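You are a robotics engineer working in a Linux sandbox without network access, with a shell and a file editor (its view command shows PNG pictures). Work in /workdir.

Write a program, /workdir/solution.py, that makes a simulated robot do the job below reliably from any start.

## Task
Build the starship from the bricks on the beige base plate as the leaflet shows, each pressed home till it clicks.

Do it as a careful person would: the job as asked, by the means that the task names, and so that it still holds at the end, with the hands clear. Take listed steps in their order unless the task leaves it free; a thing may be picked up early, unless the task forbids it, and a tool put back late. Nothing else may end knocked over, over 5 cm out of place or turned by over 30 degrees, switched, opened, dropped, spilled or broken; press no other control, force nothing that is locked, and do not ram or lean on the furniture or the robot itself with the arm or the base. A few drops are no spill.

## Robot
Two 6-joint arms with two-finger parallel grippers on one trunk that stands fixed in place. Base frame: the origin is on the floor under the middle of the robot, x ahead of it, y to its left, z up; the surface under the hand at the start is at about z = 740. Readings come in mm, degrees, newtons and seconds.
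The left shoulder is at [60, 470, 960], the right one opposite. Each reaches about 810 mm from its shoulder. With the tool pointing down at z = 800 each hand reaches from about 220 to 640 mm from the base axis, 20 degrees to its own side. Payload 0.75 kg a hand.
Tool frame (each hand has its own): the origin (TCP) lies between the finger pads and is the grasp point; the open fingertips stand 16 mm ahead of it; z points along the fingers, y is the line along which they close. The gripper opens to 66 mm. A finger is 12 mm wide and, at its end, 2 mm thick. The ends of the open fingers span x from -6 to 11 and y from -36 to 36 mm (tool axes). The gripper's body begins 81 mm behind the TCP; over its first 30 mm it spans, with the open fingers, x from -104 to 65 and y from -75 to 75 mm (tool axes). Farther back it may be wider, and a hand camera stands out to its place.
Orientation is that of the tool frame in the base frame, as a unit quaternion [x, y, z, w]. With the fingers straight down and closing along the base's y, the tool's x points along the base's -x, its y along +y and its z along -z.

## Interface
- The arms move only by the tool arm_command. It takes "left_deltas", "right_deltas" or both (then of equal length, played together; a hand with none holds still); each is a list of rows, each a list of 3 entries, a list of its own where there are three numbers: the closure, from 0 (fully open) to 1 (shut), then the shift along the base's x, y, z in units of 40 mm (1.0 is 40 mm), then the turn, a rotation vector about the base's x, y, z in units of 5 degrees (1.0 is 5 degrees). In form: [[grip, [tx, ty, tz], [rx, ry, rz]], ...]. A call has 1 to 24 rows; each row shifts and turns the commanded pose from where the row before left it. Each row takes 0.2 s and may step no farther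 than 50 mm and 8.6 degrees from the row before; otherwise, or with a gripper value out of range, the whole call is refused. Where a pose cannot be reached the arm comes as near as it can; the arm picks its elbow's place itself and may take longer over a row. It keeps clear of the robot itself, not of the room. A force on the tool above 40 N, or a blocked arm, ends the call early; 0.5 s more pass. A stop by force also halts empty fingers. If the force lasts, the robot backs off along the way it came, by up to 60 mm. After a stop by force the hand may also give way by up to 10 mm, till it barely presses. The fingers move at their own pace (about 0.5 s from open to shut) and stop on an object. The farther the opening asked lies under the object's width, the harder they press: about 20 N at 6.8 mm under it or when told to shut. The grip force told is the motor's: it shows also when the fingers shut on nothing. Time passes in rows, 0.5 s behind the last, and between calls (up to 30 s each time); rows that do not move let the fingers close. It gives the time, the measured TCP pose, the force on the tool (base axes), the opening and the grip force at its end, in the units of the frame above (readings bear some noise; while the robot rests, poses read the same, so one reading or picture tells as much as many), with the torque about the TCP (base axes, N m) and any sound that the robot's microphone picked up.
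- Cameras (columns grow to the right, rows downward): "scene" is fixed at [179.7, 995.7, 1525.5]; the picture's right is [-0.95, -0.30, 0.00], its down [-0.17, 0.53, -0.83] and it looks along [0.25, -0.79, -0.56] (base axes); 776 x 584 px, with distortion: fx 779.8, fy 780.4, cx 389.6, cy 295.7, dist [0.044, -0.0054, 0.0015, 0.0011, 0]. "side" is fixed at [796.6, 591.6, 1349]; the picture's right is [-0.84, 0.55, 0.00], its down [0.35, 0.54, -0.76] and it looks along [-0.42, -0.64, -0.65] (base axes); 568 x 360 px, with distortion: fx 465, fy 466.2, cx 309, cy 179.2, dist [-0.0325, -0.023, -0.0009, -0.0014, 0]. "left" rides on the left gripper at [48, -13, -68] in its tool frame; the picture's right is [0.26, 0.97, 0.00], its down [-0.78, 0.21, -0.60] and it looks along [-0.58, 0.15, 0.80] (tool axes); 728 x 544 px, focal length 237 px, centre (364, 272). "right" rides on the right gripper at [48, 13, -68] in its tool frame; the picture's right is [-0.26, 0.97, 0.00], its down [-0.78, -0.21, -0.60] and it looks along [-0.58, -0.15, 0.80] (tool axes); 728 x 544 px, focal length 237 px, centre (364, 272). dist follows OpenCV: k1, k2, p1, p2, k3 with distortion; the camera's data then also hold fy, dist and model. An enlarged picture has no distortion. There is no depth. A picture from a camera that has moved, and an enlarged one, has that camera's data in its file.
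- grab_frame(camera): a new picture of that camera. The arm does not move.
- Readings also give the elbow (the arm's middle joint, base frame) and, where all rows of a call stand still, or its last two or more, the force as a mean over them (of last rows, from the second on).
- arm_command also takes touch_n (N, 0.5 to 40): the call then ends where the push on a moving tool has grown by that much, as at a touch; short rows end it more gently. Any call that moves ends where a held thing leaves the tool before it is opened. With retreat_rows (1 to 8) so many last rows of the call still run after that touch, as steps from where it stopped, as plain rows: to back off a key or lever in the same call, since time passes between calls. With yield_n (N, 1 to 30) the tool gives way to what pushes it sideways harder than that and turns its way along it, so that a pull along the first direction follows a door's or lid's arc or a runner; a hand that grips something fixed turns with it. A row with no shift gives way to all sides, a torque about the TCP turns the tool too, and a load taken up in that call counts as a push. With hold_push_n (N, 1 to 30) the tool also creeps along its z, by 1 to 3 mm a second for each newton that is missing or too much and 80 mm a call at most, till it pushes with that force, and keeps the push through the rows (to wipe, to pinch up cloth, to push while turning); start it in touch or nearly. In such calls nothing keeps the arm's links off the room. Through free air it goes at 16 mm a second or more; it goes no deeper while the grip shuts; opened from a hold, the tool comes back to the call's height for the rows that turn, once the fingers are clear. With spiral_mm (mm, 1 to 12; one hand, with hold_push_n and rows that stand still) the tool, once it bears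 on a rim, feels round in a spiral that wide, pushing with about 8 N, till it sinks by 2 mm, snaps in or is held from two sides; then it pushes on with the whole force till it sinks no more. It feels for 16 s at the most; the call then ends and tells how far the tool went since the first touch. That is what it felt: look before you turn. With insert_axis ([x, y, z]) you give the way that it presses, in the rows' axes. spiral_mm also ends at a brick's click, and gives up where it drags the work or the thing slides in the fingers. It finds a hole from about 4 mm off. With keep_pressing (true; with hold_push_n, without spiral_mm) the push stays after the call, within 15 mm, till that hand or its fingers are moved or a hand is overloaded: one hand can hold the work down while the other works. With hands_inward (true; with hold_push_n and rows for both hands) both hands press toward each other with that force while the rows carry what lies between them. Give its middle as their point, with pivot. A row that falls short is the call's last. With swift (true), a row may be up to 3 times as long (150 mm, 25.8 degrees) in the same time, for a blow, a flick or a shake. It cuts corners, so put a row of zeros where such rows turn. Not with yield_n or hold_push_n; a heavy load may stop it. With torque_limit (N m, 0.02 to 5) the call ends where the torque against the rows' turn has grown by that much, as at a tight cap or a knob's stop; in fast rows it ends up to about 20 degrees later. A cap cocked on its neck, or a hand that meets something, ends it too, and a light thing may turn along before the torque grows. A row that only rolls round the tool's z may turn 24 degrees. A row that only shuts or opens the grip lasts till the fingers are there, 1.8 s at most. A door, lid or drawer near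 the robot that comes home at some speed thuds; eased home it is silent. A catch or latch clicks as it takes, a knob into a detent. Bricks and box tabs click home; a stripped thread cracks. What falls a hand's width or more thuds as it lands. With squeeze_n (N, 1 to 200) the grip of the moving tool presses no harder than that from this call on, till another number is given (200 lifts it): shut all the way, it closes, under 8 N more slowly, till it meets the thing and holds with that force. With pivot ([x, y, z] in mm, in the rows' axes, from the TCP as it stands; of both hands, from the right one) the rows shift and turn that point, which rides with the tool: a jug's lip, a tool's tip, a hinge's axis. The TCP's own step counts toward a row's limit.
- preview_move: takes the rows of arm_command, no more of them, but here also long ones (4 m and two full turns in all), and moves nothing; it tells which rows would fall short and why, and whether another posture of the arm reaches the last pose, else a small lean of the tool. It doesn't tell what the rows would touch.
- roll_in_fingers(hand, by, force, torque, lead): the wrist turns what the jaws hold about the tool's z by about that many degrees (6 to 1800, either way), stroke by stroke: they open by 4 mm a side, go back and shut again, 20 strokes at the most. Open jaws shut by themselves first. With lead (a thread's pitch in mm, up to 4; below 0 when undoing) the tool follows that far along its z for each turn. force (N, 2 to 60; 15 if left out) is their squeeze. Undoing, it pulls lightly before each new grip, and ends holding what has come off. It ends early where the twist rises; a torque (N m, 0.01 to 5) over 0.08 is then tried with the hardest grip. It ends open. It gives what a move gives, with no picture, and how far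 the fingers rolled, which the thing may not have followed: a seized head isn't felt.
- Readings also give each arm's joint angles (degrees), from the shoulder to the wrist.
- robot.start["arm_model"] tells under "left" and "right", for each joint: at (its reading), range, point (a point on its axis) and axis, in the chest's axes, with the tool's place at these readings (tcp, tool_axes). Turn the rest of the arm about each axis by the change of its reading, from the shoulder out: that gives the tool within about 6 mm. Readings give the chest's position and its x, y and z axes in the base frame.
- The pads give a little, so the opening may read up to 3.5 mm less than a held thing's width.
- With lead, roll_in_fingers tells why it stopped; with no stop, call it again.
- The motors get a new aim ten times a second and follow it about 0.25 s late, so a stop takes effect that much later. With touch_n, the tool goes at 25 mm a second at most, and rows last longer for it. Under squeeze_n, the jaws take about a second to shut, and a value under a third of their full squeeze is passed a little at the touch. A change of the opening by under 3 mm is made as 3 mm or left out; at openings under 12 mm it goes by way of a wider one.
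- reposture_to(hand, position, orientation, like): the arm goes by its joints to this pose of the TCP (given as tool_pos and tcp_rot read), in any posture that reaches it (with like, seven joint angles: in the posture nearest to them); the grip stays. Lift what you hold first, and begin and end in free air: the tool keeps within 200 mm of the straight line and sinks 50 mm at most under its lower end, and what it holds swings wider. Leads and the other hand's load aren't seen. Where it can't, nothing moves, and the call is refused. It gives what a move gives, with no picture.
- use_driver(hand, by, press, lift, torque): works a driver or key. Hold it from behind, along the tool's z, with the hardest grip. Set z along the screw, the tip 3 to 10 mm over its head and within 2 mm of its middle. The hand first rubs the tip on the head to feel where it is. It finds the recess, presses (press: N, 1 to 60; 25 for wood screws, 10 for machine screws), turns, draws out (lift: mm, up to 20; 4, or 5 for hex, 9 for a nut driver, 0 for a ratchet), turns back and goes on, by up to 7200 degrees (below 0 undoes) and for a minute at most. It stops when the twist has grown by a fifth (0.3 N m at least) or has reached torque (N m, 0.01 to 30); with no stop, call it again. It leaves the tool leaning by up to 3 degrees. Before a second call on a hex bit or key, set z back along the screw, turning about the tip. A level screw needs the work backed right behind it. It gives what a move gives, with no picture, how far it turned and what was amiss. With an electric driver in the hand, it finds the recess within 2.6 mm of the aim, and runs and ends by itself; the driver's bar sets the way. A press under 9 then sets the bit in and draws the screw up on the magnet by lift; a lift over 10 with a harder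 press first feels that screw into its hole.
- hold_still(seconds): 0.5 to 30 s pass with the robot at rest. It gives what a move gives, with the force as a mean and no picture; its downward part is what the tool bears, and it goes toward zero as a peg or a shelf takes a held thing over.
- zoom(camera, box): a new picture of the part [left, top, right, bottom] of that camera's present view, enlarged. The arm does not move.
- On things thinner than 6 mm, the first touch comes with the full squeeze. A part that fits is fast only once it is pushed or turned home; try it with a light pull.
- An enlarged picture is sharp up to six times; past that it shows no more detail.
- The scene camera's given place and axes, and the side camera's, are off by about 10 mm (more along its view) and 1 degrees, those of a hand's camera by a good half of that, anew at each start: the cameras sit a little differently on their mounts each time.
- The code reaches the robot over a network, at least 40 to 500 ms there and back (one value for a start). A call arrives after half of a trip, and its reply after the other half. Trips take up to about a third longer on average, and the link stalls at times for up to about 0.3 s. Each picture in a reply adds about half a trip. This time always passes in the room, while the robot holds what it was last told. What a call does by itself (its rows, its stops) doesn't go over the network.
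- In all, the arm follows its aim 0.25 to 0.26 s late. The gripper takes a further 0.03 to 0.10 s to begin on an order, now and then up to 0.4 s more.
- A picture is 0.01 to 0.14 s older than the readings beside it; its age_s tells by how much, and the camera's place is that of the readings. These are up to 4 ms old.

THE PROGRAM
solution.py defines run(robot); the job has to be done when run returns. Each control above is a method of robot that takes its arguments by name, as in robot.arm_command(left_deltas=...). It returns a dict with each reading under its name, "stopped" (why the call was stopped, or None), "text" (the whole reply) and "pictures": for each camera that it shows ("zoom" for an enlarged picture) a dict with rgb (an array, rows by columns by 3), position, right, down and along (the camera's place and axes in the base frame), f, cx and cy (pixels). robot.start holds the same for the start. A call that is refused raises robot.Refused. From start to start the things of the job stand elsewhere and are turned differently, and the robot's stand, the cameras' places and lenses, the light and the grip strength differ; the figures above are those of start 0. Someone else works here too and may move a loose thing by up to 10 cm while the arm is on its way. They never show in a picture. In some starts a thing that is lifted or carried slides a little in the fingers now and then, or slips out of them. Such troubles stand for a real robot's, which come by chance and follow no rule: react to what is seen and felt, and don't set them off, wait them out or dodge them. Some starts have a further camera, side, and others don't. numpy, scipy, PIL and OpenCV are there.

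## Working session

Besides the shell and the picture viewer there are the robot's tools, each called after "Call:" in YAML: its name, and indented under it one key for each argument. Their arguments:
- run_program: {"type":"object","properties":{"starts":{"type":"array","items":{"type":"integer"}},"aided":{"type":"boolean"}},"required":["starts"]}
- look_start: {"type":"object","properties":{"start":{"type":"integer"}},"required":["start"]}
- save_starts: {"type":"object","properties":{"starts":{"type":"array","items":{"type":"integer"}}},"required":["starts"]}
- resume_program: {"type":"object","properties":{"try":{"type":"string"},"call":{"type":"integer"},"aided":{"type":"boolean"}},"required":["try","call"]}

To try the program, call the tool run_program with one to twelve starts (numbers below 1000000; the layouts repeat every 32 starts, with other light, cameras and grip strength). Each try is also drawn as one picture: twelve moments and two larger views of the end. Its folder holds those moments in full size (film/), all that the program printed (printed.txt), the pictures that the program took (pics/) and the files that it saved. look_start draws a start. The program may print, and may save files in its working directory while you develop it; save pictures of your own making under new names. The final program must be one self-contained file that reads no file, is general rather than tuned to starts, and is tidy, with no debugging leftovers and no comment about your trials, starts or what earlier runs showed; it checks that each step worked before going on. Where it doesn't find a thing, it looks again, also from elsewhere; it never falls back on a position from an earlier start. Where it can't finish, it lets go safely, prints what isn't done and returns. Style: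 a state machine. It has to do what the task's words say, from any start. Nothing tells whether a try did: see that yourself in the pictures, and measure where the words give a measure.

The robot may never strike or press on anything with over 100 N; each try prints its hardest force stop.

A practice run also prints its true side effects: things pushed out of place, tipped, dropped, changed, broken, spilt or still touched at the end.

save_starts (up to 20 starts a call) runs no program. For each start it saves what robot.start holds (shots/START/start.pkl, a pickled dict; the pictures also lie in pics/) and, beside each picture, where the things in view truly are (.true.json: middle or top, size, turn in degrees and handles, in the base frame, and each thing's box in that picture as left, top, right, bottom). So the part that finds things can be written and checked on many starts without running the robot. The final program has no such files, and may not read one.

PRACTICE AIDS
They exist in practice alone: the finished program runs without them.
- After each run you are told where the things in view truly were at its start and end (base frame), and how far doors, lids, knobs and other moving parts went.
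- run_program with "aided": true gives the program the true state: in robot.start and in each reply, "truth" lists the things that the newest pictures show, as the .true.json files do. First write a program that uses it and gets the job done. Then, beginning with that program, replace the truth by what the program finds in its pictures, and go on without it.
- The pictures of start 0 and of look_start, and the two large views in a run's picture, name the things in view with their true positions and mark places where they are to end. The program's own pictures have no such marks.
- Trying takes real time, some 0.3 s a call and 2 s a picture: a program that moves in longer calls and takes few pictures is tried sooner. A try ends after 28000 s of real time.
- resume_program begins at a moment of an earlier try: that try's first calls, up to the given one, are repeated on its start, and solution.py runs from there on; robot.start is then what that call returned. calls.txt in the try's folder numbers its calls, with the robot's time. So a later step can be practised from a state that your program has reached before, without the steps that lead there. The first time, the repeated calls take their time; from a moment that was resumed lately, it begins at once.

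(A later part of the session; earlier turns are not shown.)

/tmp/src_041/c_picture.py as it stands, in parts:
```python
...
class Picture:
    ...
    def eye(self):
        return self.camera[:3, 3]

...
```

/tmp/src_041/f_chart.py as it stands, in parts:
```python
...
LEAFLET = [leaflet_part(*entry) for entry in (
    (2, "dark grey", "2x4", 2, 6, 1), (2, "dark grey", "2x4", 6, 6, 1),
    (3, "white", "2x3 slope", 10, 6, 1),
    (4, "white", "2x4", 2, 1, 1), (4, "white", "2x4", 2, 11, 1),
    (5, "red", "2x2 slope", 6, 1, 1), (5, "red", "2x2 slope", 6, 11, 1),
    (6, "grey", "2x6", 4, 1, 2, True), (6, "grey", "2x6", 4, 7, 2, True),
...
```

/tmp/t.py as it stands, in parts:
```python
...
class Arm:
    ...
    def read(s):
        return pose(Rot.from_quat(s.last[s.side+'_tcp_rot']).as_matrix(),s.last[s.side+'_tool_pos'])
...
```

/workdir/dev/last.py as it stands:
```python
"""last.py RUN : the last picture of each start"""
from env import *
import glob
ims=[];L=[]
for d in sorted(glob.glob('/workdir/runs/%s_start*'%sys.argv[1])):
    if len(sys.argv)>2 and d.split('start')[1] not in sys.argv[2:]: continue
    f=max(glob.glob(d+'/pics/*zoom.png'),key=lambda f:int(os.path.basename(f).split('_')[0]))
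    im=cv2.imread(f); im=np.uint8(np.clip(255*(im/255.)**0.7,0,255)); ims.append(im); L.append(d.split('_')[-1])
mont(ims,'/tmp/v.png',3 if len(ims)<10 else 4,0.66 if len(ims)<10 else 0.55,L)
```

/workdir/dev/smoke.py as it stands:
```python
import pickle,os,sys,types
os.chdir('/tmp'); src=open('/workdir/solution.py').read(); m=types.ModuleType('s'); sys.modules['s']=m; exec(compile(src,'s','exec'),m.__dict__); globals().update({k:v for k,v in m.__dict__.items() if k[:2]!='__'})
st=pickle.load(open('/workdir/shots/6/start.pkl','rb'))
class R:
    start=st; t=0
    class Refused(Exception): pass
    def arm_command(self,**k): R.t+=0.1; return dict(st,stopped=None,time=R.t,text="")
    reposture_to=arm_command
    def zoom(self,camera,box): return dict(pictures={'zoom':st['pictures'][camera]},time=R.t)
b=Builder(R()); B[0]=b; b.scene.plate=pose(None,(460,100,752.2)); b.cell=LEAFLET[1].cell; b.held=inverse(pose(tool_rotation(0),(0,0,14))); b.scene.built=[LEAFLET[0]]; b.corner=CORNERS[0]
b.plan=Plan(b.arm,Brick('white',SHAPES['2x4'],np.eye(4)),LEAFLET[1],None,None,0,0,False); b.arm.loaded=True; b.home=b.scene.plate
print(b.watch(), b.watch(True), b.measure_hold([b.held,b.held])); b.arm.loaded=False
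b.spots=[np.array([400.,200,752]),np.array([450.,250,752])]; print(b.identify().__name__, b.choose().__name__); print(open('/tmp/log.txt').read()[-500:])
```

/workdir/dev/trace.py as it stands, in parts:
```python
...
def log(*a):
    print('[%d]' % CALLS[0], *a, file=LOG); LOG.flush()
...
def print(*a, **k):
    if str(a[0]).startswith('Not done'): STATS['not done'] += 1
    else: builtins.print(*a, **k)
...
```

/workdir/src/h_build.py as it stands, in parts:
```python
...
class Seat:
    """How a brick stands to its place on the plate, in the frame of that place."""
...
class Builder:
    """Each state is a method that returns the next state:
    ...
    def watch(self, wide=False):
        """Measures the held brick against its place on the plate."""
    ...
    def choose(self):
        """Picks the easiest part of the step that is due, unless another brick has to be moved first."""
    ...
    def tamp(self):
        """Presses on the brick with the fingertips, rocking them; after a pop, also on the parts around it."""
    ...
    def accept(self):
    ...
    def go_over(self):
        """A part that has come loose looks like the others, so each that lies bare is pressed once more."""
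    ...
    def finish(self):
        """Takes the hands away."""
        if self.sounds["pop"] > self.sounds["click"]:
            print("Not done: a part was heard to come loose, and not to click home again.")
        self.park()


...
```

```bash
cd /workdir/dev; cat > smoke2.py <<'EOF'
exec(open('/workdir/dev/smoke.py').read().split("print(b.watch()")[0])
b.arm.loaded=False; b.scene.built=list(LEAFLET); Builder.track=lambda *a: True
print(b.choose().__name__, b.go_over().__name__)
b.scene.built=[LEAFLET[0]]; b.sounds['pop']=1; b.seat=Seat(np.eye(4),np.eye(4),np.array([0,0,100.]))
for k in range(9): print(b.tamp().__name__, end=' ')
print(b.accept().__name__); b.sounds['pop']=1; b.finish()
print('\n'.join(l for l in open('/tmp/log.txt').read().split('\n') if 'settle' not in l and 'miss' not in l and 'resync' not in l)[-2500:])
EOF
python3 smoke2.py
```

```text
go_over finish
verify verify verify verify verify verify verify accept accept Seen in its place and pressed hard, but a click is missing: the dark grey 2x4 of step 2.
choose
t cost -2.0 tilt 10 t=13 drift [0. 0. 0.]
[146]    hover True 
[158]    push 24 F [-0.4, 0.0, 1.1]
[159]    push 0 F [-0.4, 0.0, 1.1]
[160]    last touch the red 2x2 slope of step 12 left cost -2.0 tilt 10 t=15 drift [0. 0. 0.]
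[164]    hover True 
[176]    push 24 F [-0.4, 0.0, 1.1]
[177]    push 0 F [-0.4, 0.0, 1.1]
[178]    last touch the red 2x2 slope of step 12 left cost -2.1 tilt -10 t=16 drift [0. 0. 0.]
[182]    hover True 
[194]    push 24 F [-0.4, 0.0, 1.1]
[195]    push 0 F [-0.4, 0.0, 1.1]
[196]    go_over  out [0.00 0.00] h 0.00 rot [0. 0. 0.] mid h 0.00 mis 0.00 b 1.00  Fz 1.1
[196] TAMP t=18 
[196]    tamping 1/7 at [0.  0.  6.5] tilt 10 turn [ -0.9 -10.5   0.1]
[200]    hover True 
[212]    push 24 F [-0.4, 0.0, 1.1]
[213]    wiggle F [-0.4, 0.0, 1.1]
[214]    push 33 F [-0.4, 0.0, 1.1]
[215]    wiggle F [-0.4, 0.0, 1.1]
[216]    push 0 F [-0.4, 0.0, 1.1]
[220] TAMP t=20 
[220]    tamping 2/7 at [-9.4  0.   6.5] tilt 10 turn [ -0.9 -10.5   0.1]
[224]    hover True 
[236]    push 33 F [-0.4, 0.0, 1.1]
[237]    wiggle F [-0.4, 0.0, 1.1]
[238]    push 46 F [-0.4, 0.0, 1.1]
[239]    wiggle F [-0.4, 0.0, 1.1]
[240]    push 0 F [-0.4, 0.0, 1.1]
[244] TAMP t=23 
[244]    tamping 3/7 at [9.4 0.  6.5] tilt 10 turn [ -0.9 -10.5   0.1]
[248]    hover True 
[260]    push 33 F [-0.4, 0.0, 1.1]
[261]    wiggle F [-0.4, 0.0, 1.1]
[262]    push 46 F [-0.4, 0.0, 1.1]
[263]    wiggle F [-0.4, 0.0, 1.1]
[264]    push 0 F [-0.4, 0.0, 1.1]
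[268] TAMP t=25 
[268]    tamping 4/7 at [0.  0.  6.5] tilt 10 turn [ -0.9 -10.5   0.1]
[272]    hover True 
[284]    push 33 F [-0.4, 0.0, 1.1]
[285]    wiggle F [-0.4, 0.0, 1.1]
[286]    push 46 F [-0.4, 0.0, 1.1]
[287]    wiggle F [-0.4, 0.0, 1.1]
[288]    push 0 F [-0.4, 0.0, 1.1]
[292] TAMP t=27 
[292]    tamping 5/7 at [-32.    0.    6.5] tilt 10 turn [ -0.9 -10.5   0.1]
[296]    hover True 
[308]    push 24 F [-0.4, 0.0, 1.1]
[309]    wiggle F [-0.4, 0.0, 1.1]
[310]    push 0 F [-0.4, 0.0, 1.1]
[314] TAMP t=29 
[314]    tamping 6/7 at [-41.4   0.    6.5] tilt -10 turn [-0.8  9.5  0.3]
[318]    hover True 
[330]    push 24 F [-0.4, 0.0, 1.1]
[331]    wiggle F [-0.4, 0.0, 1.1]
[332]    push 0 F [-0.4, 0.0, 1.1]
[336] TAMP t=31 
[336]    tamping 7/7 at [-22.6   0.    6.5] tilt 10 turn [ -0.9 -10.5   0.1]
[340]    hover True 
[352]    push 24 F [-0.4, 0.0, 1.1]
[353]    wiggle F [-0.4, 0.0, 1.1]
[354]    push 0 F [-0.4, 0.0, 1.1]
[358] TAMP t=34 
[358] TAMP t=34 
[358] ACCEPT t=34 {'click': 0, 'pop': 1}
[358] FINISH t=34 
```

Call:
run_program:
  starts: [213,214,215,216,217,218,219,220,221,222,223,224]
  aided: false

```text
start 213: the program ran to its end; ended at 2143 s after 1262 calls; force stops 3, the hardest at 52 N; side effects: none; picture: runs/042_start213/film.png
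truly, at the start (base frame, mm): beige base plate middle [425.0, 204.0, 751.0], turned -157.0 degrees; dark grey two-by-four brick middle [557.0, 284.0, 755.0], turned -80.0 degrees; dark grey two-by-four brick middle [299.0, 177.0, 746.0], turned -32.0 degrees; white two-by-three sloped brick middle [430.0, -78.0, 755.0], turned -156.0 degrees; white two-by-four brick middle [324.0, -220.0, 746.0], turned 101.0 degrees; white two-by-four brick middle [436.0, -1.0, 755.0], turned 69.0 degrees; red two-by-two sloped brick middle [420.0, 329.0, 755.0], turned 17.0 degrees; red two-by-two sloped brick middle [355.0, 94.0, 755.0], turned -30.0 degrees; grey two-by-six brick middle [600.0, 181.0, 755.0], turned -1.0 degrees; grey two-by-six brick middle [483.0, 320.0, 755.0], turned 87.0 degrees; black two-by-two brick middle [427.0, 372.0, 755.0], turned -90.0 degrees; white two-by-three brick middle [468.0, -150.0, 755.0], turned 179.0 degrees; white two-by-two sloped brick middle [618.0, 252.0, 746.0], turned -166.0 degrees; black round brick middle [306.0, -75.0, 746.0], turned -151.0 degrees; black round brick middle [480.0, 388.0, 755.0], turned 95.0 degrees; red two-by-four brick middle [502.0, 553.0, 746.0], turned -115.0 degrees
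truly, at the end (base frame, mm): beige base plate middle [423.0, 203.0, 751.0], turned -159.0 degrees; dark grey two-by-four brick middle [415.0, 226.0, 758.0], turned -69.0 degrees; dark grey two-by-four brick middle [426.0, 196.0, 758.0], turned -69.0 degrees; white two-by-three sloped brick middle [416.0, 222.0, 787.0], turned -69.0 degrees; white two-by-four brick middle [377.0, 212.0, 758.0], turned 111.0 degrees; white two-by-four brick middle [452.0, 240.0, 758.0], turned 111.0 degrees; red two-by-two sloped brick middle [461.0, 217.0, 758.0], turned -70.0 degrees; red two-by-two sloped brick middle [386.0, 189.0, 758.0], turned -70.0 degrees; grey two-by-six brick middle [395.0, 210.0, 767.0], turned 21.0 degrees; grey two-by-six brick middle [440.0, 227.0, 767.0], turned -160.0 degrees; black two-by-two brick middle [412.0, 233.0, 767.0], turned -159.0 degrees; white two-by-three brick middle [425.0, 200.0, 767.0], turned -69.0 degrees; white two-by-two sloped brick middle [432.0, 181.0, 767.0], turned -70.0 degrees; black round brick middle [449.0, 247.0, 767.0], turned -159.0 degrees; black round brick middle [374.0, 219.0, 767.0], turned 20.0 degrees; red two-by-four brick middle [418.0, 218.0, 777.0], turned 111.0 degrees
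Seen in its place and pressed hard, but a click is missing: the blue 2x2 slope of step 11.
Seen in its place and pressed hard, but a click is missing: the red 2x2 slope of step 12.
built 19 t=2142 real=4119 grasp=27 missed=0 set_down=8 dropped=0 lost=1 search=0 regrip=0 land=19 hook=45 level=19 press=19 lift_off=0 tug=0 tamp=18 stop=3

start 214: the program ran to its end; ended at 2170 s after 1330 calls; force stops 2, the hardest at 54 N; side effects: none; picture: runs/042_start214/film.png
truly, at the start (base frame, mm): beige base plate middle [514.0, -92.0, 751.0], turned -179.0 degrees; dark grey two-by-four brick middle [339.0, -407.0, 755.0], turned 161.0 degrees; dark grey two-by-four brick middle [352.0, -50.0, 755.0], turned 106.0 degrees; white two-by-three sloped brick middle [558.0, -414.0, 755.0], turned 143.0 degrees; white two-by-four brick middle [504.0, -410.0, 755.0], turned 174.0 degrees; white two-by-four brick middle [320.0, -160.0, 748.0], turned -78.0 degrees; red two-by-two sloped brick middle [444.0, 0.0, 755.0], turned -133.0 degrees; red two-by-two sloped brick middle [534.0, -226.0, 755.0], turned 22.0 degrees; grey two-by-six brick middle [578.0, -196.0, 755.0], turned 61.0 degrees; grey two-by-six brick middle [483.0, 20.0, 755.0], turned 87.0 degrees; black two-by-two brick middle [448.0, 66.0, 755.0], turned -85.0 degrees; white two-by-three brick middle [591.0, -249.0, 755.0], turned -63.0 degrees; white two-by-two sloped brick middle [566.0, 98.0, 755.0], turned 168.0 degrees; black round brick middle [282.0, -175.0, 746.0], turned 5.0 degrees; black round brick middle [415.0, 71.0, 755.0], turned -8.0 degrees; red two-by-four brick middle [457.0, 243.0, 746.0], turned 39.0 degrees
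truly, at the end (base frame, mm): beige base plate middle [516.0, -82.0, 751.0], turned 177.0 degrees; dark grey two-by-four brick middle [524.0, -82.0, 758.0], turned -3.0 degrees; dark grey two-by-four brick middle [492.0, -80.0, 758.0], turned -3.0 degrees; white two-by-three sloped brick middle [552.0, -83.0, 758.0], turned -3.0 degrees; white two-by-four brick middle [490.0, -120.0, 758.0], turned 177.0 degrees; white two-by-four brick middle [494.0, -40.0, 758.0], turned 177.0 degrees; red two-by-two sloped brick middle [498.0, -121.0, 777.0], turned -3.0 degrees; red two-by-two sloped brick middle [514.0, -122.0, 758.0], turned -3.0 degrees; grey two-by-six brick middle [499.0, -105.0, 767.0], turned 87.0 degrees; grey two-by-six brick middle [501.0, -57.0, 767.0], turned 87.0 degrees; black two-by-two brick middle [484.0, -80.0, 767.0], turned -93.0 degrees; white two-by-three brick middle [520.0, -82.0, 767.0], turned -3.0 degrees; white two-by-two sloped brick middle [540.0, -83.0, 767.0], turned -3.0 degrees; black round brick middle [482.0, -120.0, 767.0], turned -3.0 degrees; black round brick middle [486.0, -40.0, 767.0], turned -93.0 degrees; red two-by-four brick middle [500.0, -81.0, 777.0], turned 178.0 degrees
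Seen in its place and pressed hard, but a click is missing: the red 2x2 slope of step 12.
built 19 t=2170 real=4502 grasp=31 missed=0 set_down=12 dropped=0 lost=1 search=0 regrip=0 land=20 hook=55 level=20 press=19 lift_off=2 tug=1 tamp=13 stop=2

start 215: the program ran to its end; ended at 1830 s after 1304 calls; force stops 3, the hardest at 53 N; side effects: none; picture: runs/042_start215/film.png
truly, at the start (base frame, mm): beige base plate middle [462.0, 60.0, 751.0], turned -88.0 degrees; dark grey two-by-four brick middle [527.0, -197.0, 755.0], turned 97.0 degrees; dark grey two-by-four brick middle [308.0, -54.0, 746.0], turned 136.0 degrees; white two-by-three sloped brick middle [521.0, 146.0, 755.0], turned -21.0 degrees; white two-by-four brick middle [578.0, -90.0, 755.0], turned 19.0 degrees; white two-by-four brick middle [365.0, -75.0, 755.0], turned -154.0 degrees; red two-by-two sloped brick middle [429.0, 224.0, 755.0], turned -92.0 degrees; red two-by-two sloped brick middle [438.0, 167.0, 755.0], turned 171.0 degrees; grey two-by-six brick middle [597.0, 89.0, 755.0], turned -85.0 degrees; grey two-by-six brick middle [483.0, 220.0, 755.0], turned 87.0 degrees; black two-by-two brick middle [415.0, 276.0, 755.0], turned 103.0 degrees; white two-by-three brick middle [442.0, -311.0, 746.0], turned 84.0 degrees; white two-by-two sloped brick middle [291.0, 106.0, 746.0], turned -96.0 degrees; black round brick middle [549.0, 35.0, 755.0], turned 104.0 degrees; black round brick middle [480.0, 288.0, 755.0], turned 95.0 degrees; red two-by-four brick middle [492.0, 440.0, 746.0], turned -141.0 degrees
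truly, at the end (base frame, mm): beige base plate middle [472.0, 64.0, 751.0], turned -91.0 degrees; dark grey two-by-four brick middle [472.0, 56.0, 758.0], turned 89.0 degrees; dark grey two-by-four brick middle [473.0, 88.0, 758.0], turned 89.0 degrees; white two-by-three sloped brick middle [471.0, 28.0, 758.0], turned -91.0 degrees; white two-by-four brick middle [513.0, 87.0, 758.0], turned 89.0 degrees; white two-by-four brick middle [433.0, 89.0, 758.0], turned -91.0 degrees; red two-by-two sloped brick middle [512.0, 63.0, 758.0], turned -91.0 degrees; red two-by-two sloped brick middle [433.0, 81.0, 777.0], turned -91.0 degrees; grey two-by-six brick middle [496.0, 80.0, 767.0], turned -1.0 degrees; grey two-by-six brick middle [449.0, 81.0, 767.0], turned 179.0 degrees; black two-by-two brick middle [473.0, 96.0, 767.0], turned -1.0 degrees; white two-by-three brick middle [472.0, 60.0, 767.0], turned 89.0 degrees; white two-by-two sloped brick middle [472.0, 40.0, 767.0], turned -91.0 degrees; black round brick middle [513.0, 95.0, 767.0], turned 89.0 degrees; black round brick middle [433.0, 97.0, 767.0], turned -1.0 degrees; red two-by-four brick middle [473.0, 80.0, 777.0], turned 89.0 degrees
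Seen in its place and pressed hard, but a click is missing: the grey 2x6 of step 6.
built 19 t=1830 real=3808 grasp=24 missed=0 set_down=5 dropped=0 lost=0 search=0 regrip=0 land=19 hook=48 level=19 press=19 lift_off=0 tug=0 tamp=27 stop=3

start 216: the program ran to its end; ended at 2242 s after 1423 calls; force stops 4, the hardest at 45 N; side effects: none; picture: runs/042_start216/film.png
truly, at the start (base frame, mm): beige base plate middle [518.0, -70.0, 751.0], turned -44.0 degrees; dark grey two-by-four brick middle [298.0, -314.0, 746.0], turned 41.0 degrees; dark grey two-by-four brick middle [605.0, -218.0, 755.0], turned 66.0 degrees; white two-by-three sloped brick middle [593.0, -277.0, 755.0], turned 100.0 degrees; white two-by-four brick middle [377.0, -264.0, 755.0], turned -124.0 degrees; white two-by-four brick middle [398.0, -180.0, 755.0], turned -83.0 degrees; red two-by-two sloped brick middle [449.0, 99.0, 755.0], turned -38.0 degrees; red two-by-two sloped brick middle [557.0, -299.0, 755.0], turned -175.0 degrees; grey two-by-six brick middle [372.0, -456.0, 746.0], turned 0.0 degrees; grey two-by-six brick middle [483.0, 70.0, 755.0], turned 87.0 degrees; black two-by-two brick middle [415.0, 143.0, 755.0], turned 79.0 degrees; white two-by-three brick middle [437.0, -302.0, 755.0], turned -3.0 degrees; white two-by-two sloped brick middle [534.0, 120.0, 755.0], turned 154.0 degrees; black round brick middle [300.0, -139.0, 746.0], turned 1.0 degrees; black round brick middle [480.0, 138.0, 755.0], turned 95.0 degrees; red two-by-four brick middle [359.0, 112.0, 755.0], turned -101.0 degrees
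truly, at the end (base frame, mm): beige base plate middle [514.0, -97.0, 751.0], turned -36.0 degrees; dark grey two-by-four brick middle [519.0, -90.0, 758.0], turned 54.0 degrees; dark grey two-by-four brick middle [500.0, -116.0, 758.0], turned 54.0 degrees; white two-by-three sloped brick middle [535.0, -68.0, 758.0], turned 54.0 degrees; white two-by-four brick middle [468.0, -93.0, 758.0], turned -126.0 degrees; white two-by-four brick middle [533.0, -140.0, 758.0], turned -126.0 degrees; red two-by-two sloped brick middle [473.0, -86.0, 777.0], turned 54.0 degrees; red two-by-two sloped brick middle [547.0, -120.0, 758.0], turned 54.0 degrees; grey two-by-six brick middle [485.0, -95.0, 767.0], turned -36.0 degrees; grey two-by-six brick middle [524.0, -124.0, 767.0], turned -36.0 degrees; black two-by-two brick middle [495.0, -123.0, 767.0], turned 54.0 degrees; white two-by-three brick middle [517.0, -93.0, 767.0], turned 54.0 degrees; white two-by-two sloped brick middle [528.0, -77.0, 767.0], turned 54.0 degrees; black round brick middle [463.0, -99.0, 767.0], turned -36.0 degrees; black round brick middle [528.0, -146.0, 767.0], turned 144.0 degrees; red two-by-four brick middle [505.0, -110.0, 777.0], turned -126.0 degrees
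Seen in its place and pressed hard, but a click is missing: the red 2x2 slope of step 5.
built 19 t=2241 real=5064 grasp=32 missed=0 set_down=13 dropped=0 lost=0 search=0 regrip=0 land=19 hook=53 level=19 press=19 lift_off=0 tug=0 tamp=20 stop=4

start 217: the program ran to its end; ended at 2344 s after 1409 calls; force stops 0; side effects: none; picture: runs/042_start217/film.png
truly, at the start (base frame, mm): beige base plate middle [444.0, -18.0, 751.0], turned 82.0 degrees; dark grey two-by-four brick middle [448.0, -131.0, 755.0], turned -116.0 degrees; dark grey two-by-four brick middle [301.0, -280.0, 746.0], turned 121.0 degrees; white two-by-three sloped brick middle [602.0, -103.0, 755.0], turned -72.0 degrees; white two-by-four brick middle [327.0, -386.0, 746.0], turned 1.0 degrees; white two-by-four brick middle [541.0, -55.0, 755.0], turned 47.0 degrees; red two-by-two sloped brick middle [441.0, 122.0, 755.0], turned -92.0 degrees; red two-by-two sloped brick middle [350.0, -58.0, 755.0], turned 93.0 degrees; grey two-by-six brick middle [616.0, -173.0, 755.0], turned -49.0 degrees; grey two-by-six brick middle [471.0, 193.0, 755.0], turned -86.0 degrees; black two-by-two brick middle [439.0, 169.0, 755.0], turned -90.0 degrees; white two-by-three brick middle [306.0, -91.0, 746.0], turned -142.0 degrees; white two-by-two sloped brick middle [445.0, 353.0, 746.0], turned 89.0 degrees; black round brick middle [555.0, -185.0, 755.0], turned 76.0 degrees; black round brick middle [511.0, 174.0, 755.0], turned -116.0 degrees; red two-by-four brick middle [556.0, 156.0, 755.0], turned 129.0 degrees
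truly, at the end (base frame, mm): beige base plate middle [453.0, -7.0, 751.0], turned 83.0 degrees; dark grey two-by-four brick middle [450.0, -31.0, 758.0], turned -97.0 degrees; dark grey two-by-four brick middle [454.0, 1.0, 758.0], turned 83.0 degrees; white two-by-three sloped brick middle [450.0, -27.0, 787.0], turned 83.0 degrees; white two-by-four brick middle [410.0, -26.0, 758.0], turned 83.0 degrees; white two-by-four brick middle [490.0, -36.0, 758.0], turned 83.0 degrees; red two-by-two sloped brick middle [493.0, -12.0, 758.0], turned 83.0 degrees; red two-by-two sloped brick middle [413.0, -2.0, 758.0], turned 83.0 degrees; grey two-by-six brick middle [475.0, -26.0, 767.0], turned 173.0 degrees; grey two-by-six brick middle [427.0, -20.0, 767.0], turned -7.0 degrees; black two-by-two brick middle [449.0, -39.0, 767.0], turned -97.0 degrees; white two-by-three brick middle [453.0, -3.0, 767.0], turned -97.0 degrees; white two-by-two sloped brick middle [456.0, 17.0, 767.0], turned 83.0 degrees; black round brick middle [409.0, -34.0, 767.0], turned 173.0 degrees; black round brick middle [489.0, -44.0, 767.0], turned 83.0 degrees; red two-by-four brick middle [451.0, -23.0, 777.0], turned 83.0 degrees
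built 19 t=2343 real=5541 grasp=30 missed=0 set_down=11 dropped=0 lost=0 search=0 regrip=1 land=26 hook=80 level=23 press=19 lift_off=7 tug=0 tamp=13 stop=0

start 218: the program ran to its end; ended at 2105 s after 1494 calls; force stops 6, the hardest at 51 N; side effects: none; picture: runs/042_start218/film.png
truly, at the start (base frame, mm): beige base plate middle [447.0, 68.0, 751.0], turned 176.0 degrees; dark grey two-by-four brick middle [404.0, -99.0, 755.0], turned 45.0 degrees; dark grey two-by-four brick middle [605.0, 42.0, 755.0], turned -177.0 degrees; white two-by-three sloped brick middle [305.0, -182.0, 746.0], turned 47.0 degrees; white two-by-four brick middle [566.0, -123.0, 755.0], turned -2.0 degrees; white two-by-four brick middle [538.0, -279.0, 752.0], turned -99.0 degrees; red two-by-two sloped brick middle [441.0, 214.0, 755.0], turned -94.0 degrees; red two-by-two sloped brick middle [298.0, -14.0, 746.0], turned -2.0 degrees; grey two-by-six brick middle [388.0, -274.0, 753.0], turned -146.0 degrees; grey two-by-six brick middle [495.0, 209.0, 755.0], turned 86.0 degrees; black two-by-two brick middle [461.0, 280.0, 755.0], turned -118.0 degrees; white two-by-three brick middle [297.0, -128.0, 746.0], turned 0.0 degrees; white two-by-two sloped brick middle [634.0, 256.0, 748.0], turned -53.0 degrees; black round brick middle [305.0, 149.0, 746.0], turned -13.0 degrees; black round brick middle [494.0, 277.0, 755.0], turned 93.0 degrees; red two-by-four brick middle [544.0, 249.0, 755.0], turned 157.0 degrees
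truly, at the end (base frame, mm): beige base plate middle [460.0, 59.0, 751.0], turned -177.0 degrees; dark grey two-by-four brick middle [468.0, 59.0, 758.0], turned -177.0 degrees; dark grey two-by-four brick middle [436.0, 58.0, 758.0], turned -177.0 degrees; white two-by-three sloped brick middle [496.0, 61.0, 758.0], turned 3.0 degrees; white two-by-four brick middle [438.0, 18.0, 758.0], turned 3.0 degrees; white two-by-four brick middle [433.0, 97.0, 758.0], turned 3.0 degrees; red two-by-two sloped brick middle [457.0, 99.0, 758.0], turned 3.0 degrees; red two-by-two sloped brick middle [462.0, 19.0, 758.0], turned 4.0 degrees; grey two-by-six brick middle [445.0, 34.0, 767.0], turned -87.0 degrees; grey two-by-six brick middle [442.0, 82.0, 767.0], turned 93.0 degrees; black two-by-two brick middle [428.0, 57.0, 767.0], turned -87.0 degrees; white two-by-three brick middle [464.0, 59.0, 767.0], turned -177.0 degrees; white two-by-two sloped brick middle [484.0, 60.0, 767.0], turned 3.0 degrees; black round brick middle [425.0, 97.0, 767.0], turned 3.0 degrees; black round brick middle [430.0, 17.0, 767.0], turned 93.0 degrees; red two-by-four brick middle [444.0, 58.0, 777.0], turned -176.0 degrees
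Seen in its place and pressed hard, but a click is missing: the grey 2x6 of step 6.
Seen in its place and pressed hard, but a click is missing: the black round of step 9.
built 19 t=2104 real=4081 grasp=27 missed=0 set_down=7 dropped=0 lost=0 search=0 regrip=0 land=21 hook=50 level=21 press=20 lift_off=1 tug=0 tamp=31 stop=6

start 219: the program ran to its end; ended at 2191 s after 1299 calls; force stops 0; side effects: none; picture: runs/042_start219/film.png
truly, at the start (base frame, mm): beige base plate middle [506.0, -110.0, 751.0], turned -169.0 degrees; dark grey two-by-four brick middle [290.0, -34.0, 746.0], turned 138.0 degrees; dark grey two-by-four brick middle [617.0, -64.0, 752.0], turned -29.0 degrees; white two-by-three sloped brick middle [518.0, -200.0, 755.0], turned -98.0 degrees; white two-by-four brick middle [447.0, -216.0, 755.0], turned 141.0 degrees; white two-by-four brick middle [362.0, -162.0, 755.0], turned 54.0 degrees; red two-by-two sloped brick middle [426.0, 60.0, 755.0], turned 143.0 degrees; red two-by-two sloped brick middle [587.0, -209.0, 755.0], turned 62.0 degrees; grey two-by-six brick middle [397.0, -364.0, 755.0], turned -179.0 degrees; grey two-by-six brick middle [483.0, 70.0, 755.0], turned 87.0 degrees; black two-by-two brick middle [427.0, 122.0, 755.0], turned -90.0 degrees; white two-by-three brick middle [302.0, -304.0, 746.0], turned 84.0 degrees; white two-by-two sloped brick middle [289.0, 117.0, 746.0], turned -134.0 degrees; black round brick middle [296.0, -158.0, 746.0], turned 84.0 degrees; black round brick middle [480.0, 138.0, 755.0], turned 95.0 degrees; red two-by-four brick middle [522.0, 30.0, 755.0], turned -109.0 degrees
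truly, at the end (base frame, mm): beige base plate middle [505.0, -113.0, 751.0], turned -170.0 degrees; dark grey two-by-four brick middle [481.0, -118.0, 758.0], turned 10.0 degrees; dark grey two-by-four brick middle [513.0, -112.0, 758.0], turned 10.0 degrees; white two-by-three sloped brick middle [540.0, -107.0, 758.0], turned 10.0 degrees; white two-by-four brick middle [474.0, -78.0, 758.0], turned -170.0 degrees; white two-by-four brick middle [488.0, -157.0, 758.0], turned 10.0 degrees; red two-by-two sloped brick middle [496.0, -156.0, 777.0], turned 10.0 degrees; red two-by-two sloped brick middle [512.0, -153.0, 758.0], turned 10.0 degrees; grey two-by-six brick middle [493.0, -140.0, 767.0], turned -80.0 degrees; grey two-by-six brick middle [485.0, -93.0, 767.0], turned 100.0 degrees; black two-by-two brick middle [473.0, -119.0, 767.0], turned -170.0 degrees; white two-by-three brick middle [509.0, -113.0, 767.0], turned -170.0 degrees; white two-by-two sloped brick middle [528.0, -109.0, 767.0], turned 10.0 degrees; black round brick middle [481.0, -158.0, 767.0], turned 10.0 degrees; black round brick middle [466.0, -80.0, 767.0], turned 10.0 degrees; red two-by-four brick middle [489.0, -116.0, 777.0], turned -170.0 degrees
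built 19 t=2190 real=4213 grasp=32 missed=1 set_down=12 dropped=0 lost=1 search=0 regrip=0 land=19 hook=55 level=19 press=19 lift_off=0 tug=0 tamp=12 stop=0

start 220: the program ran to its end; ended at 1916 s after 1195 calls; force stops 0; side effects: none; picture: runs/042_start220/film.png
truly, at the start (base frame, mm): beige base plate middle [561.0, -96.0, 751.0], turned 160.0 degrees; dark grey two-by-four brick middle [455.0, -503.0, 746.0], turned 113.0 degrees; dark grey two-by-four brick middle [442.0, -94.0, 755.0], turned 3.0 degrees; white two-by-three sloped brick middle [340.0, -14.0, 746.0], turned -153.0 degrees; white two-by-four brick middle [382.0, -223.0, 752.0], turned 122.0 degrees; white two-by-four brick middle [558.0, -234.0, 755.0], turned 97.0 degrees; red two-by-two sloped brick middle [479.0, 24.0, 755.0], turned -92.0 degrees; red two-by-two sloped brick middle [488.0, -282.0, 755.0], turned 105.0 degrees; grey two-by-six brick middle [345.0, -133.0, 746.0], turned -178.0 degrees; grey two-by-six brick middle [533.0, 20.0, 755.0], turned 87.0 degrees; black two-by-two brick middle [502.0, 88.0, 755.0], turned 116.0 degrees; white two-by-three brick middle [637.0, -227.0, 755.0], turned 166.0 degrees; white two-by-two sloped brick middle [470.0, -224.0, 755.0], turned -147.0 degrees; black round brick middle [591.0, -432.0, 755.0], turned 0.0 degrees; black round brick middle [561.0, 77.0, 755.0], turned -37.0 degrees; red two-by-four brick middle [437.0, -186.0, 755.0], turned -32.0 degrees
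truly, at the end (base frame, mm): beige base plate middle [550.0, -112.0, 751.0], turned 162.0 degrees; dark grey two-by-four brick middle [552.0, -105.0, 758.0], turned -108.0 degrees; dark grey two-by-four brick middle [542.0, -135.0, 758.0], turned 72.0 degrees; white two-by-three sloped brick middle [544.0, -131.0, 787.0], turned 72.0 degrees; white two-by-four brick middle [580.0, -147.0, 758.0], turned 72.0 degrees; white two-by-four brick middle [504.0, -123.0, 758.0], turned 72.0 degrees; red two-by-two sloped brick middle [507.0, -115.0, 777.0], turned 72.0 degrees; red two-by-two sloped brick middle [588.0, -125.0, 758.0], turned 72.0 degrees; grey two-by-six brick middle [522.0, -120.0, 767.0], turned 162.0 degrees; grey two-by-six brick middle [568.0, -135.0, 767.0], turned -18.0 degrees; black two-by-two brick middle [540.0, -143.0, 767.0], turned 162.0 degrees; white two-by-three brick middle [551.0, -108.0, 767.0], turned -108.0 degrees; white two-by-two sloped brick middle [557.0, -89.0, 767.0], turned 72.0 degrees; black round brick middle [502.0, -130.0, 767.0], turned 72.0 degrees; black round brick middle [578.0, -155.0, 767.0], turned -18.0 degrees; red two-by-four brick middle [545.0, -127.0, 777.0], turned 72.0 degrees
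built 19 t=1916 real=4452 grasp=26 missed=0 set_down=7 dropped=0 lost=1 search=0 regrip=0 land=21 hook=55 level=19 press=19 lift_off=2 tug=0 tamp=12 stop=0

start 221: the program ran to its end; ended at 1929 s after 1330 calls; force stops 6, the hardest at 44 N; side effects: none; picture: runs/042_start221/film.png
truly, at the start (base frame, mm): beige base plate middle [462.0, -41.0, 751.0], turned -88.0 degrees; dark grey two-by-four brick middle [350.0, -73.0, 755.0], turned -47.0 degrees; dark grey two-by-four brick middle [287.0, -265.0, 746.0], turned 115.0 degrees; white two-by-three sloped brick middle [538.0, -163.0, 755.0], turned -33.0 degrees; white two-by-four brick middle [604.0, -149.0, 755.0], turned 24.0 degrees; white two-by-four brick middle [429.0, -159.0, 755.0], turned -101.0 degrees; red two-by-two sloped brick middle [428.0, 146.0, 755.0], turned 125.0 degrees; red two-by-two sloped brick middle [451.0, -415.0, 746.0], turned -85.0 degrees; grey two-by-six brick middle [351.0, -410.0, 746.0], turned -172.0 degrees; grey two-by-six brick middle [486.0, 99.0, 755.0], turned 149.0 degrees; black two-by-two brick middle [507.0, 147.0, 755.0], turned 19.0 degrees; white two-by-three brick middle [299.0, -11.0, 746.0], turned -10.0 degrees; white two-by-two sloped brick middle [550.0, 65.0, 755.0], turned -7.0 degrees; black round brick middle [587.0, -248.0, 755.0], turned 107.0 degrees; black round brick middle [480.0, 188.0, 755.0], turned 95.0 degrees; red two-by-four brick middle [299.0, 108.0, 746.0], turned -121.0 degrees
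truly, at the end (base frame, mm): beige base plate middle [459.0, -57.0, 751.0], turned -95.0 degrees; dark grey two-by-four brick middle [435.0, -55.0, 758.0], turned 175.0 degrees; dark grey two-by-four brick middle [467.0, -58.0, 758.0], turned -5.0 degrees; white two-by-three sloped brick middle [495.0, -60.0, 758.0], turned -5.0 degrees; white two-by-four brick middle [438.0, -16.0, 758.0], turned -5.0 degrees; white two-by-four brick middle [432.0, -95.0, 758.0], turned 175.0 degrees; red two-by-two sloped brick middle [440.0, -96.0, 777.0], turned -5.0 degrees; red two-by-two sloped brick middle [456.0, -97.0, 758.0], turned -4.0 degrees; grey two-by-six brick middle [441.0, -80.0, 767.0], turned -95.0 degrees; grey two-by-six brick middle [445.0, -32.0, 767.0], turned 85.0 degrees; black two-by-two brick middle [427.0, -55.0, 767.0], turned -5.0 degrees; white two-by-three brick middle [463.0, -58.0, 767.0], turned -5.0 degrees; white two-by-two sloped brick middle [483.0, -59.0, 767.0], turned -5.0 degrees; black round brick middle [424.0, -95.0, 767.0], turned 85.0 degrees; black round brick middle [430.0, -15.0, 767.0], turned 85.0 degrees; red two-by-four brick middle [443.0, -56.0, 777.0], turned 175.0 degrees
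Seen in its place and pressed hard, but a click is missing: the red 2x2 slope of step 5.
built 19 t=1929 real=3807 grasp=25 missed=0 set_down=6 dropped=0 lost=1 search=1 regrip=0 land=20 hook=49 level=19 press=19 lift_off=1 tug=0 tamp=20 stop=6

start 222: the program ran to its end; ended at 1761 s after 1159 calls; force stops 1, the hardest at 40 N; side effects: none; picture: runs/042_start222/film.png
truly, at the start (base frame, mm): beige base plate middle [462.0, 9.0, 751.0], turned -88.0 degrees; dark grey two-by-four brick middle [581.0, 123.0, 755.0], turned -166.0 degrees; dark grey two-by-four brick middle [581.0, -247.0, 755.0], turned -156.0 degrees; white two-by-three sloped brick middle [366.0, -41.0, 755.0], turned 70.0 degrees; white two-by-four brick middle [290.0, 41.0, 746.0], turned 48.0 degrees; white two-by-four brick middle [296.0, -186.0, 746.0], turned 6.0 degrees; red two-by-two sloped brick middle [429.0, 174.0, 755.0], turned -92.0 degrees; red two-by-two sloped brick middle [400.0, -303.0, 755.0], turned 20.0 degrees; grey two-by-six brick middle [432.0, -395.0, 746.0], turned 85.0 degrees; grey two-by-six brick middle [490.0, 180.0, 755.0], turned -137.0 degrees; black two-by-two brick middle [427.0, 221.0, 755.0], turned -90.0 degrees; white two-by-three brick middle [290.0, -42.0, 746.0], turned 39.0 degrees; white two-by-two sloped brick middle [366.0, 106.0, 755.0], turned 112.0 degrees; black round brick middle [531.0, -343.0, 746.0], turned -176.0 degrees; black round brick middle [488.0, 227.0, 755.0], turned 20.0 degrees; red two-by-four brick middle [386.0, 399.0, 746.0], turned 158.0 degrees
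truly, at the end (base frame, mm): beige base plate middle [447.0, 24.0, 751.0], turned -89.0 degrees; dark grey two-by-four brick middle [447.0, 48.0, 758.0], turned 91.0 degrees; dark grey two-by-four brick middle [448.0, 16.0, 758.0], turned -89.0 degrees; white two-by-three sloped brick middle [448.0, -12.0, 758.0], turned -89.0 degrees; white two-by-four brick middle [407.0, 47.0, 758.0], turned 91.0 degrees; white two-by-four brick middle [487.0, 49.0, 758.0], turned 91.0 degrees; red two-by-two sloped brick middle [407.0, 23.0, 758.0], turned -89.0 degrees; red two-by-two sloped brick middle [487.0, 25.0, 758.0], turned -89.0 degrees; grey two-by-six brick middle [471.0, 41.0, 767.0], turned -179.0 degrees; grey two-by-six brick middle [423.0, 40.0, 767.0], turned -179.0 degrees; black two-by-two brick middle [447.0, 56.0, 767.0], turned -179.0 degrees; white two-by-three brick middle [447.0, 20.0, 767.0], turned 91.0 degrees; white two-by-two sloped brick middle [448.0, 0.0, 767.0], turned -89.0 degrees; black round brick middle [487.0, 57.0, 767.0], turned -179.0 degrees; black round brick middle [407.0, 55.0, 767.0], turned 1.0 degrees; red two-by-four brick middle [447.0, 40.0, 777.0], turned 91.0 degrees
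built 19 t=1761 real=3470 grasp=26 missed=0 set_down=7 dropped=0 lost=2 search=0 regrip=0 land=19 hook=51 level=19 press=19 lift_off=0 tug=0 tamp=9 stop=1

start 223: the program ran to its end; ended at 2406 s after 1452 calls; force stops 1, the hardest at 50 N; side effects: none; picture: runs/042_start223/film.png
truly, at the start (base frame, mm): beige base plate middle [473.0, -103.0, 751.0], turned 7.0 degrees; dark grey two-by-four brick middle [387.0, -275.0, 755.0], turned -177.0 degrees; dark grey two-by-four brick middle [524.0, -426.0, 755.0], turned 111.0 degrees; white two-by-three sloped brick middle [438.0, -363.0, 755.0], turned 157.0 degrees; white two-by-four brick middle [529.0, -280.0, 755.0], turned -16.0 degrees; white two-by-four brick middle [305.0, -470.0, 746.0], turned 61.0 degrees; red two-by-two sloped brick middle [429.0, 24.0, 755.0], turned -92.0 degrees; red two-by-two sloped brick middle [595.0, -311.0, 755.0], turned -170.0 degrees; grey two-by-six brick middle [299.0, -375.0, 746.0], turned 114.0 degrees; grey two-by-six brick middle [498.0, -3.0, 755.0], turned -44.0 degrees; black two-by-two brick middle [427.0, 71.0, 755.0], turned -90.0 degrees; white two-by-three brick middle [362.0, -178.0, 755.0], turned -9.0 degrees; white two-by-two sloped brick middle [329.0, 74.0, 749.0], turned 90.0 degrees; black round brick middle [470.0, -261.0, 755.0], turned 124.0 degrees; black round brick middle [469.0, 77.0, 755.0], turned 132.0 degrees; red two-by-four brick middle [578.0, -23.0, 755.0], turned 7.0 degrees
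truly, at the end (base frame, mm): beige base plate middle [471.0, -97.0, 751.0], turned 4.0 degrees; dark grey two-by-four brick middle [479.0, -96.0, 758.0], turned -176.0 degrees; dark grey two-by-four brick middle [447.0, -98.0, 758.0], turned -176.0 degrees; white two-by-three sloped brick middle [507.0, -95.0, 758.0], turned 4.0 degrees; white two-by-four brick middle [449.0, -138.0, 758.0], turned 4.0 degrees; white two-by-four brick middle [444.0, -59.0, 758.0], turned 4.0 degrees; red two-by-two sloped brick middle [457.0, -138.0, 777.0], turned 4.0 degrees; red two-by-two sloped brick middle [468.0, -57.0, 758.0], turned 4.0 degrees; grey two-by-six brick middle [456.0, -122.0, 767.0], turned -86.0 degrees; grey two-by-six brick middle [453.0, -74.0, 767.0], turned -86.0 degrees; black two-by-two brick middle [439.0, -99.0, 767.0], turned -86.0 degrees; white two-by-three brick middle [475.0, -97.0, 767.0], turned 4.0 degrees; white two-by-two sloped brick middle [495.0, -95.0, 767.0], turned 4.0 degrees; black round brick middle [441.0, -139.0, 767.0], turned 94.0 degrees; black round brick middle [436.0, -59.0, 767.0], turned 94.0 degrees; red two-by-four brick middle [455.0, -98.0, 777.0], turned 4.0 degrees
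Seen in its place and pressed hard, but a click is missing: the red 2x2 slope of step 5.
built 19 t=2406 real=5465 grasp=29 missed=0 set_down=10 dropped=0 lost=1 search=1 regrip=0 land=19 hook=50 level=19 press=19 lift_off=0 tug=0 tamp=21 stop=1

start 224: the program ran to its end; ended at 2267 s after 1504 calls; force stops 3, the hardest at 50 N; side effects: none; picture: runs/042_start224/film.png
truly, at the start (base frame, mm): beige base plate middle [450.0, 104.0, 751.0], turned 63.0 degrees; dark grey two-by-four brick middle [354.0, -260.0, 755.0], turned -74.0 degrees; dark grey two-by-four brick middle [499.0, -225.0, 755.0], turned 4.0 degrees; white two-by-three sloped brick middle [582.0, -1.0, 755.0], turned -33.0 degrees; white two-by-four brick middle [325.0, 52.0, 751.0], turned 133.0 degrees; white two-by-four brick middle [303.0, -51.0, 746.0], turned 133.0 degrees; red two-by-two sloped brick middle [432.0, 213.0, 755.0], turned 6.0 degrees; red two-by-two sloped brick middle [335.0, -333.0, 746.0], turned 66.0 degrees; grey two-by-six brick middle [548.0, -109.0, 755.0], turned -44.0 degrees; grey two-by-six brick middle [483.0, 220.0, 755.0], turned 87.0 degrees; black two-by-two brick middle [427.0, 271.0, 755.0], turned -90.0 degrees; white two-by-three brick middle [283.0, -154.0, 746.0], turned 157.0 degrees; white two-by-two sloped brick middle [472.0, -32.0, 755.0], turned 172.0 degrees; black round brick middle [468.0, -151.0, 755.0], turned 102.0 degrees; black round brick middle [458.0, 268.0, 755.0], turned 19.0 degrees; red two-by-four brick middle [304.0, 151.0, 746.0], turned -113.0 degrees
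truly, at the end (base frame, mm): beige base plate middle [443.0, 108.0, 751.0], turned 63.0 degrees; dark grey two-by-four brick middle [450.0, 104.0, 758.0], turned 153.0 degrees; dark grey two-by-four brick middle [422.0, 119.0, 758.0], turned 153.0 degrees; white two-by-three sloped brick middle [426.0, 117.0, 787.0], turned -27.0 degrees; white two-by-four brick middle [404.0, 83.0, 758.0], turned 153.0 degrees; white two-by-four brick middle [440.0, 155.0, 758.0], turned 153.0 degrees; red two-by-two sloped brick middle [461.0, 144.0, 758.0], turned -27.0 degrees; red two-by-two sloped brick middle [447.0, 151.0, 777.0], turned -27.0 degrees; grey two-by-six brick middle [440.0, 137.0, 767.0], turned -117.0 degrees; grey two-by-six brick middle [418.0, 94.0, 767.0], turned 63.0 degrees; black two-by-two brick middle [415.0, 123.0, 767.0], turned -117.0 degrees; white two-by-three brick middle [447.0, 106.0, 767.0], turned -27.0 degrees; white two-by-two sloped brick middle [465.0, 97.0, 767.0], turned -27.0 degrees; black round brick middle [433.0, 158.0, 767.0], turned 153.0 degrees; black round brick middle [397.0, 87.0, 767.0], turned 63.0 degrees; red two-by-four brick middle [429.0, 115.0, 777.0], turned -27.0 degrees
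Seen in its place and pressed hard, but a click is missing: the grey 2x6 of step 6.
built 19 t=2267 real=4741 grasp=30 missed=0 set_down=11 dropped=0 lost=0 search=0 regrip=0 land=21 hook=61 level=19 press=19 lift_off=3 tug=1 tamp=27 stop=3
```

```bash
cd /workdir; ls runs | grep 042; for d in runs/042_start*; do echo "== $d"; awk '/GO_OVER/{f=1} f' $d/log.txt | grep -c "last touch"; awk '/GO_OVER/{f=1} f' $d/log.txt | grep -E "GO_OVER|HEARD|STOPPED|FINISH|hover False|find_plate|travel miss" | cut -c1-160; awk '/GO_OVER/{f=1} f' $d/log.txt | grep "last touch" | sed -n '1p;$p' | sed 's/.*drift/drift/' | tr '\n' ' '; echo; done; cd dev; python3 last.py 042
```

```text
042_start213
042_start214
042_start215
042_start216
042_start217
042_start218
042_start219
042_start220
042_start221
042_start222
042_start223
042_start224
== runs/042_start213
11
[1158] GO_OVER t=1968 
[1260] FINISH t=2137 
drift [-2.7 -0.9 -1.9] drift [-1.6 -1.9 -2.2] 
== runs/042_start214
8
[1250] GO_OVER t=2040 
[1290]      travel miss [ 1.5 -0.8  6.5  0.2 -0.5  0.1] joints [ 45.  53.  51. -12.  66.  51.]
[1328] FINISH t=2164 
drift [ 7.  15.  -2.4] drift [ 2.5 11.5 -3. ] 
== runs/042_start215
9
[1215] GO_OVER t=1704 
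[1302] FINISH t=1825 
drift [ 9.2  4.7 -2.8] drift [ 9.2  5.3 -2.8] 
== runs/042_start216
10
[1323] GO_OVER t=2086 
[1382]      travel miss [ 0.4  1.5  6.7  0.5 -0.1  0.5] joints [ 39.  50.  57.   0.  64. -11.]
[1421] FINISH t=2236 
drift [  9.1 -11.8   7.4] drift [ 11.  -11.3   7.2] 
== runs/042_start217
8
[1329] GO_OVER t=2207 
[1390]      travel miss [ 1.6  0.1  6.3  0.1 -0.2 -0.2] joints [ 51.  47.  61.   4.  62. -32.]
[1407] FINISH t=2338 
drift [10.  11.   1.5] drift [10.3 12.8  1.4] 
== runs/042_start218
10
[1391] GO_OVER t=1953 
[1436]      travel miss [-3.3 -1.9 -5.5 -0.4  1.2 -0.2] joints [ 18. -19. 124.  -3.  75.  13.]
[1492] FINISH t=2099 
[1493]      travel miss [-2.3  0.7 -6.   0.2  1.2 -0.1] joints [ 15. -20. 124.   4.  76.  16.]
drift [ 12.4 -12.7   6.8] drift [ 13.5 -10.2   6.9] 
== runs/042_start219
9
[1218] GO_OVER t=2052 
[1297] FINISH t=2185 
drift [ 0.3 -1.9 -0.2] drift [-1.1 -3.3 -0.6] 
== runs/042_start220
8
[1117] GO_OVER t=1783 
[1193] FINISH t=1910 
drift [10.   3.7  0.2] drift [7.7 1.1 1.3] 
== runs/042_start221
9
[1241] GO_OVER t=1796 
[1260]      travel miss [-3.1 -0.8 -6.7 -0.3  1.3 -0.1] joints [ 17. -19. 124.  -3.  77.  18.]
[1328] FINISH t=1923 
drift [13.9  0.3 -6. ] drift [13.6 -1.1 -6.4] 
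== runs/042_start222
8
[1084] GO_OVER t=1650 
[1157] FINISH t=1756 
drift [ 3.1 -5.1  0. ] drift [ 1.  -0.7 -0.3] 
== runs/042_start223
11
[1346] GO_OVER t=2236 
[1450] FINISH t=2400 
drift [-4.   5.6 -3.9] drift [-6.2  3.3 -3.7] 
== runs/042_start224
11
[1402] GO_OVER t=2113 
[1502] FINISH t=2262 
drift [-5.2  3.2  0.4] drift [-6.3  4.3 -0.3] 
```

```bash
cd /workdir; grep -H "ACCEPT" runs/042_start*/log.txt | grep -v "{'click': 1, 'pop': 0}" | cut -c1-120
```

```text
runs/042_start213/log.txt:[976] ACCEPT t=1670 {'click': 0, 'pop': 0}
runs/042_start213/log.txt:[1085] ACCEPT t=1844 {'click': 0, 'pop': 0}
runs/042_start214/log.txt:[1159] ACCEPT t=1875 {'click': 0, 'pop': 0}
runs/042_start215/log.txt:[700] ACCEPT t=1019 {'click': 1, 'pop': 1}
runs/042_start216/log.txt:[430] ACCEPT t=666 {'click': 0, 'pop': 0}
runs/042_start217/log.txt:[1143] ACCEPT t=1895 {'click': 2, 'pop': 1}
runs/042_start218/log.txt:[689] ACCEPT t=1006 {'click': 1, 'pop': 1}
runs/042_start218/log.txt:[1028] ACCEPT t=1472 {'click': 0, 'pop': 0}
runs/042_start219/log.txt:[679] ACCEPT t=1143 {'click': 2, 'pop': 1}
runs/042_start221/log.txt:[439] ACCEPT t=680 {'click': 0, 'pop': 0}
runs/042_start223/log.txt:[557] ACCEPT t=957 {'click': 0, 'pop': 0}
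runs/042_start224/log.txt:[683] ACCEPT t=1050 {'click': 1, 'pop': 1}
```

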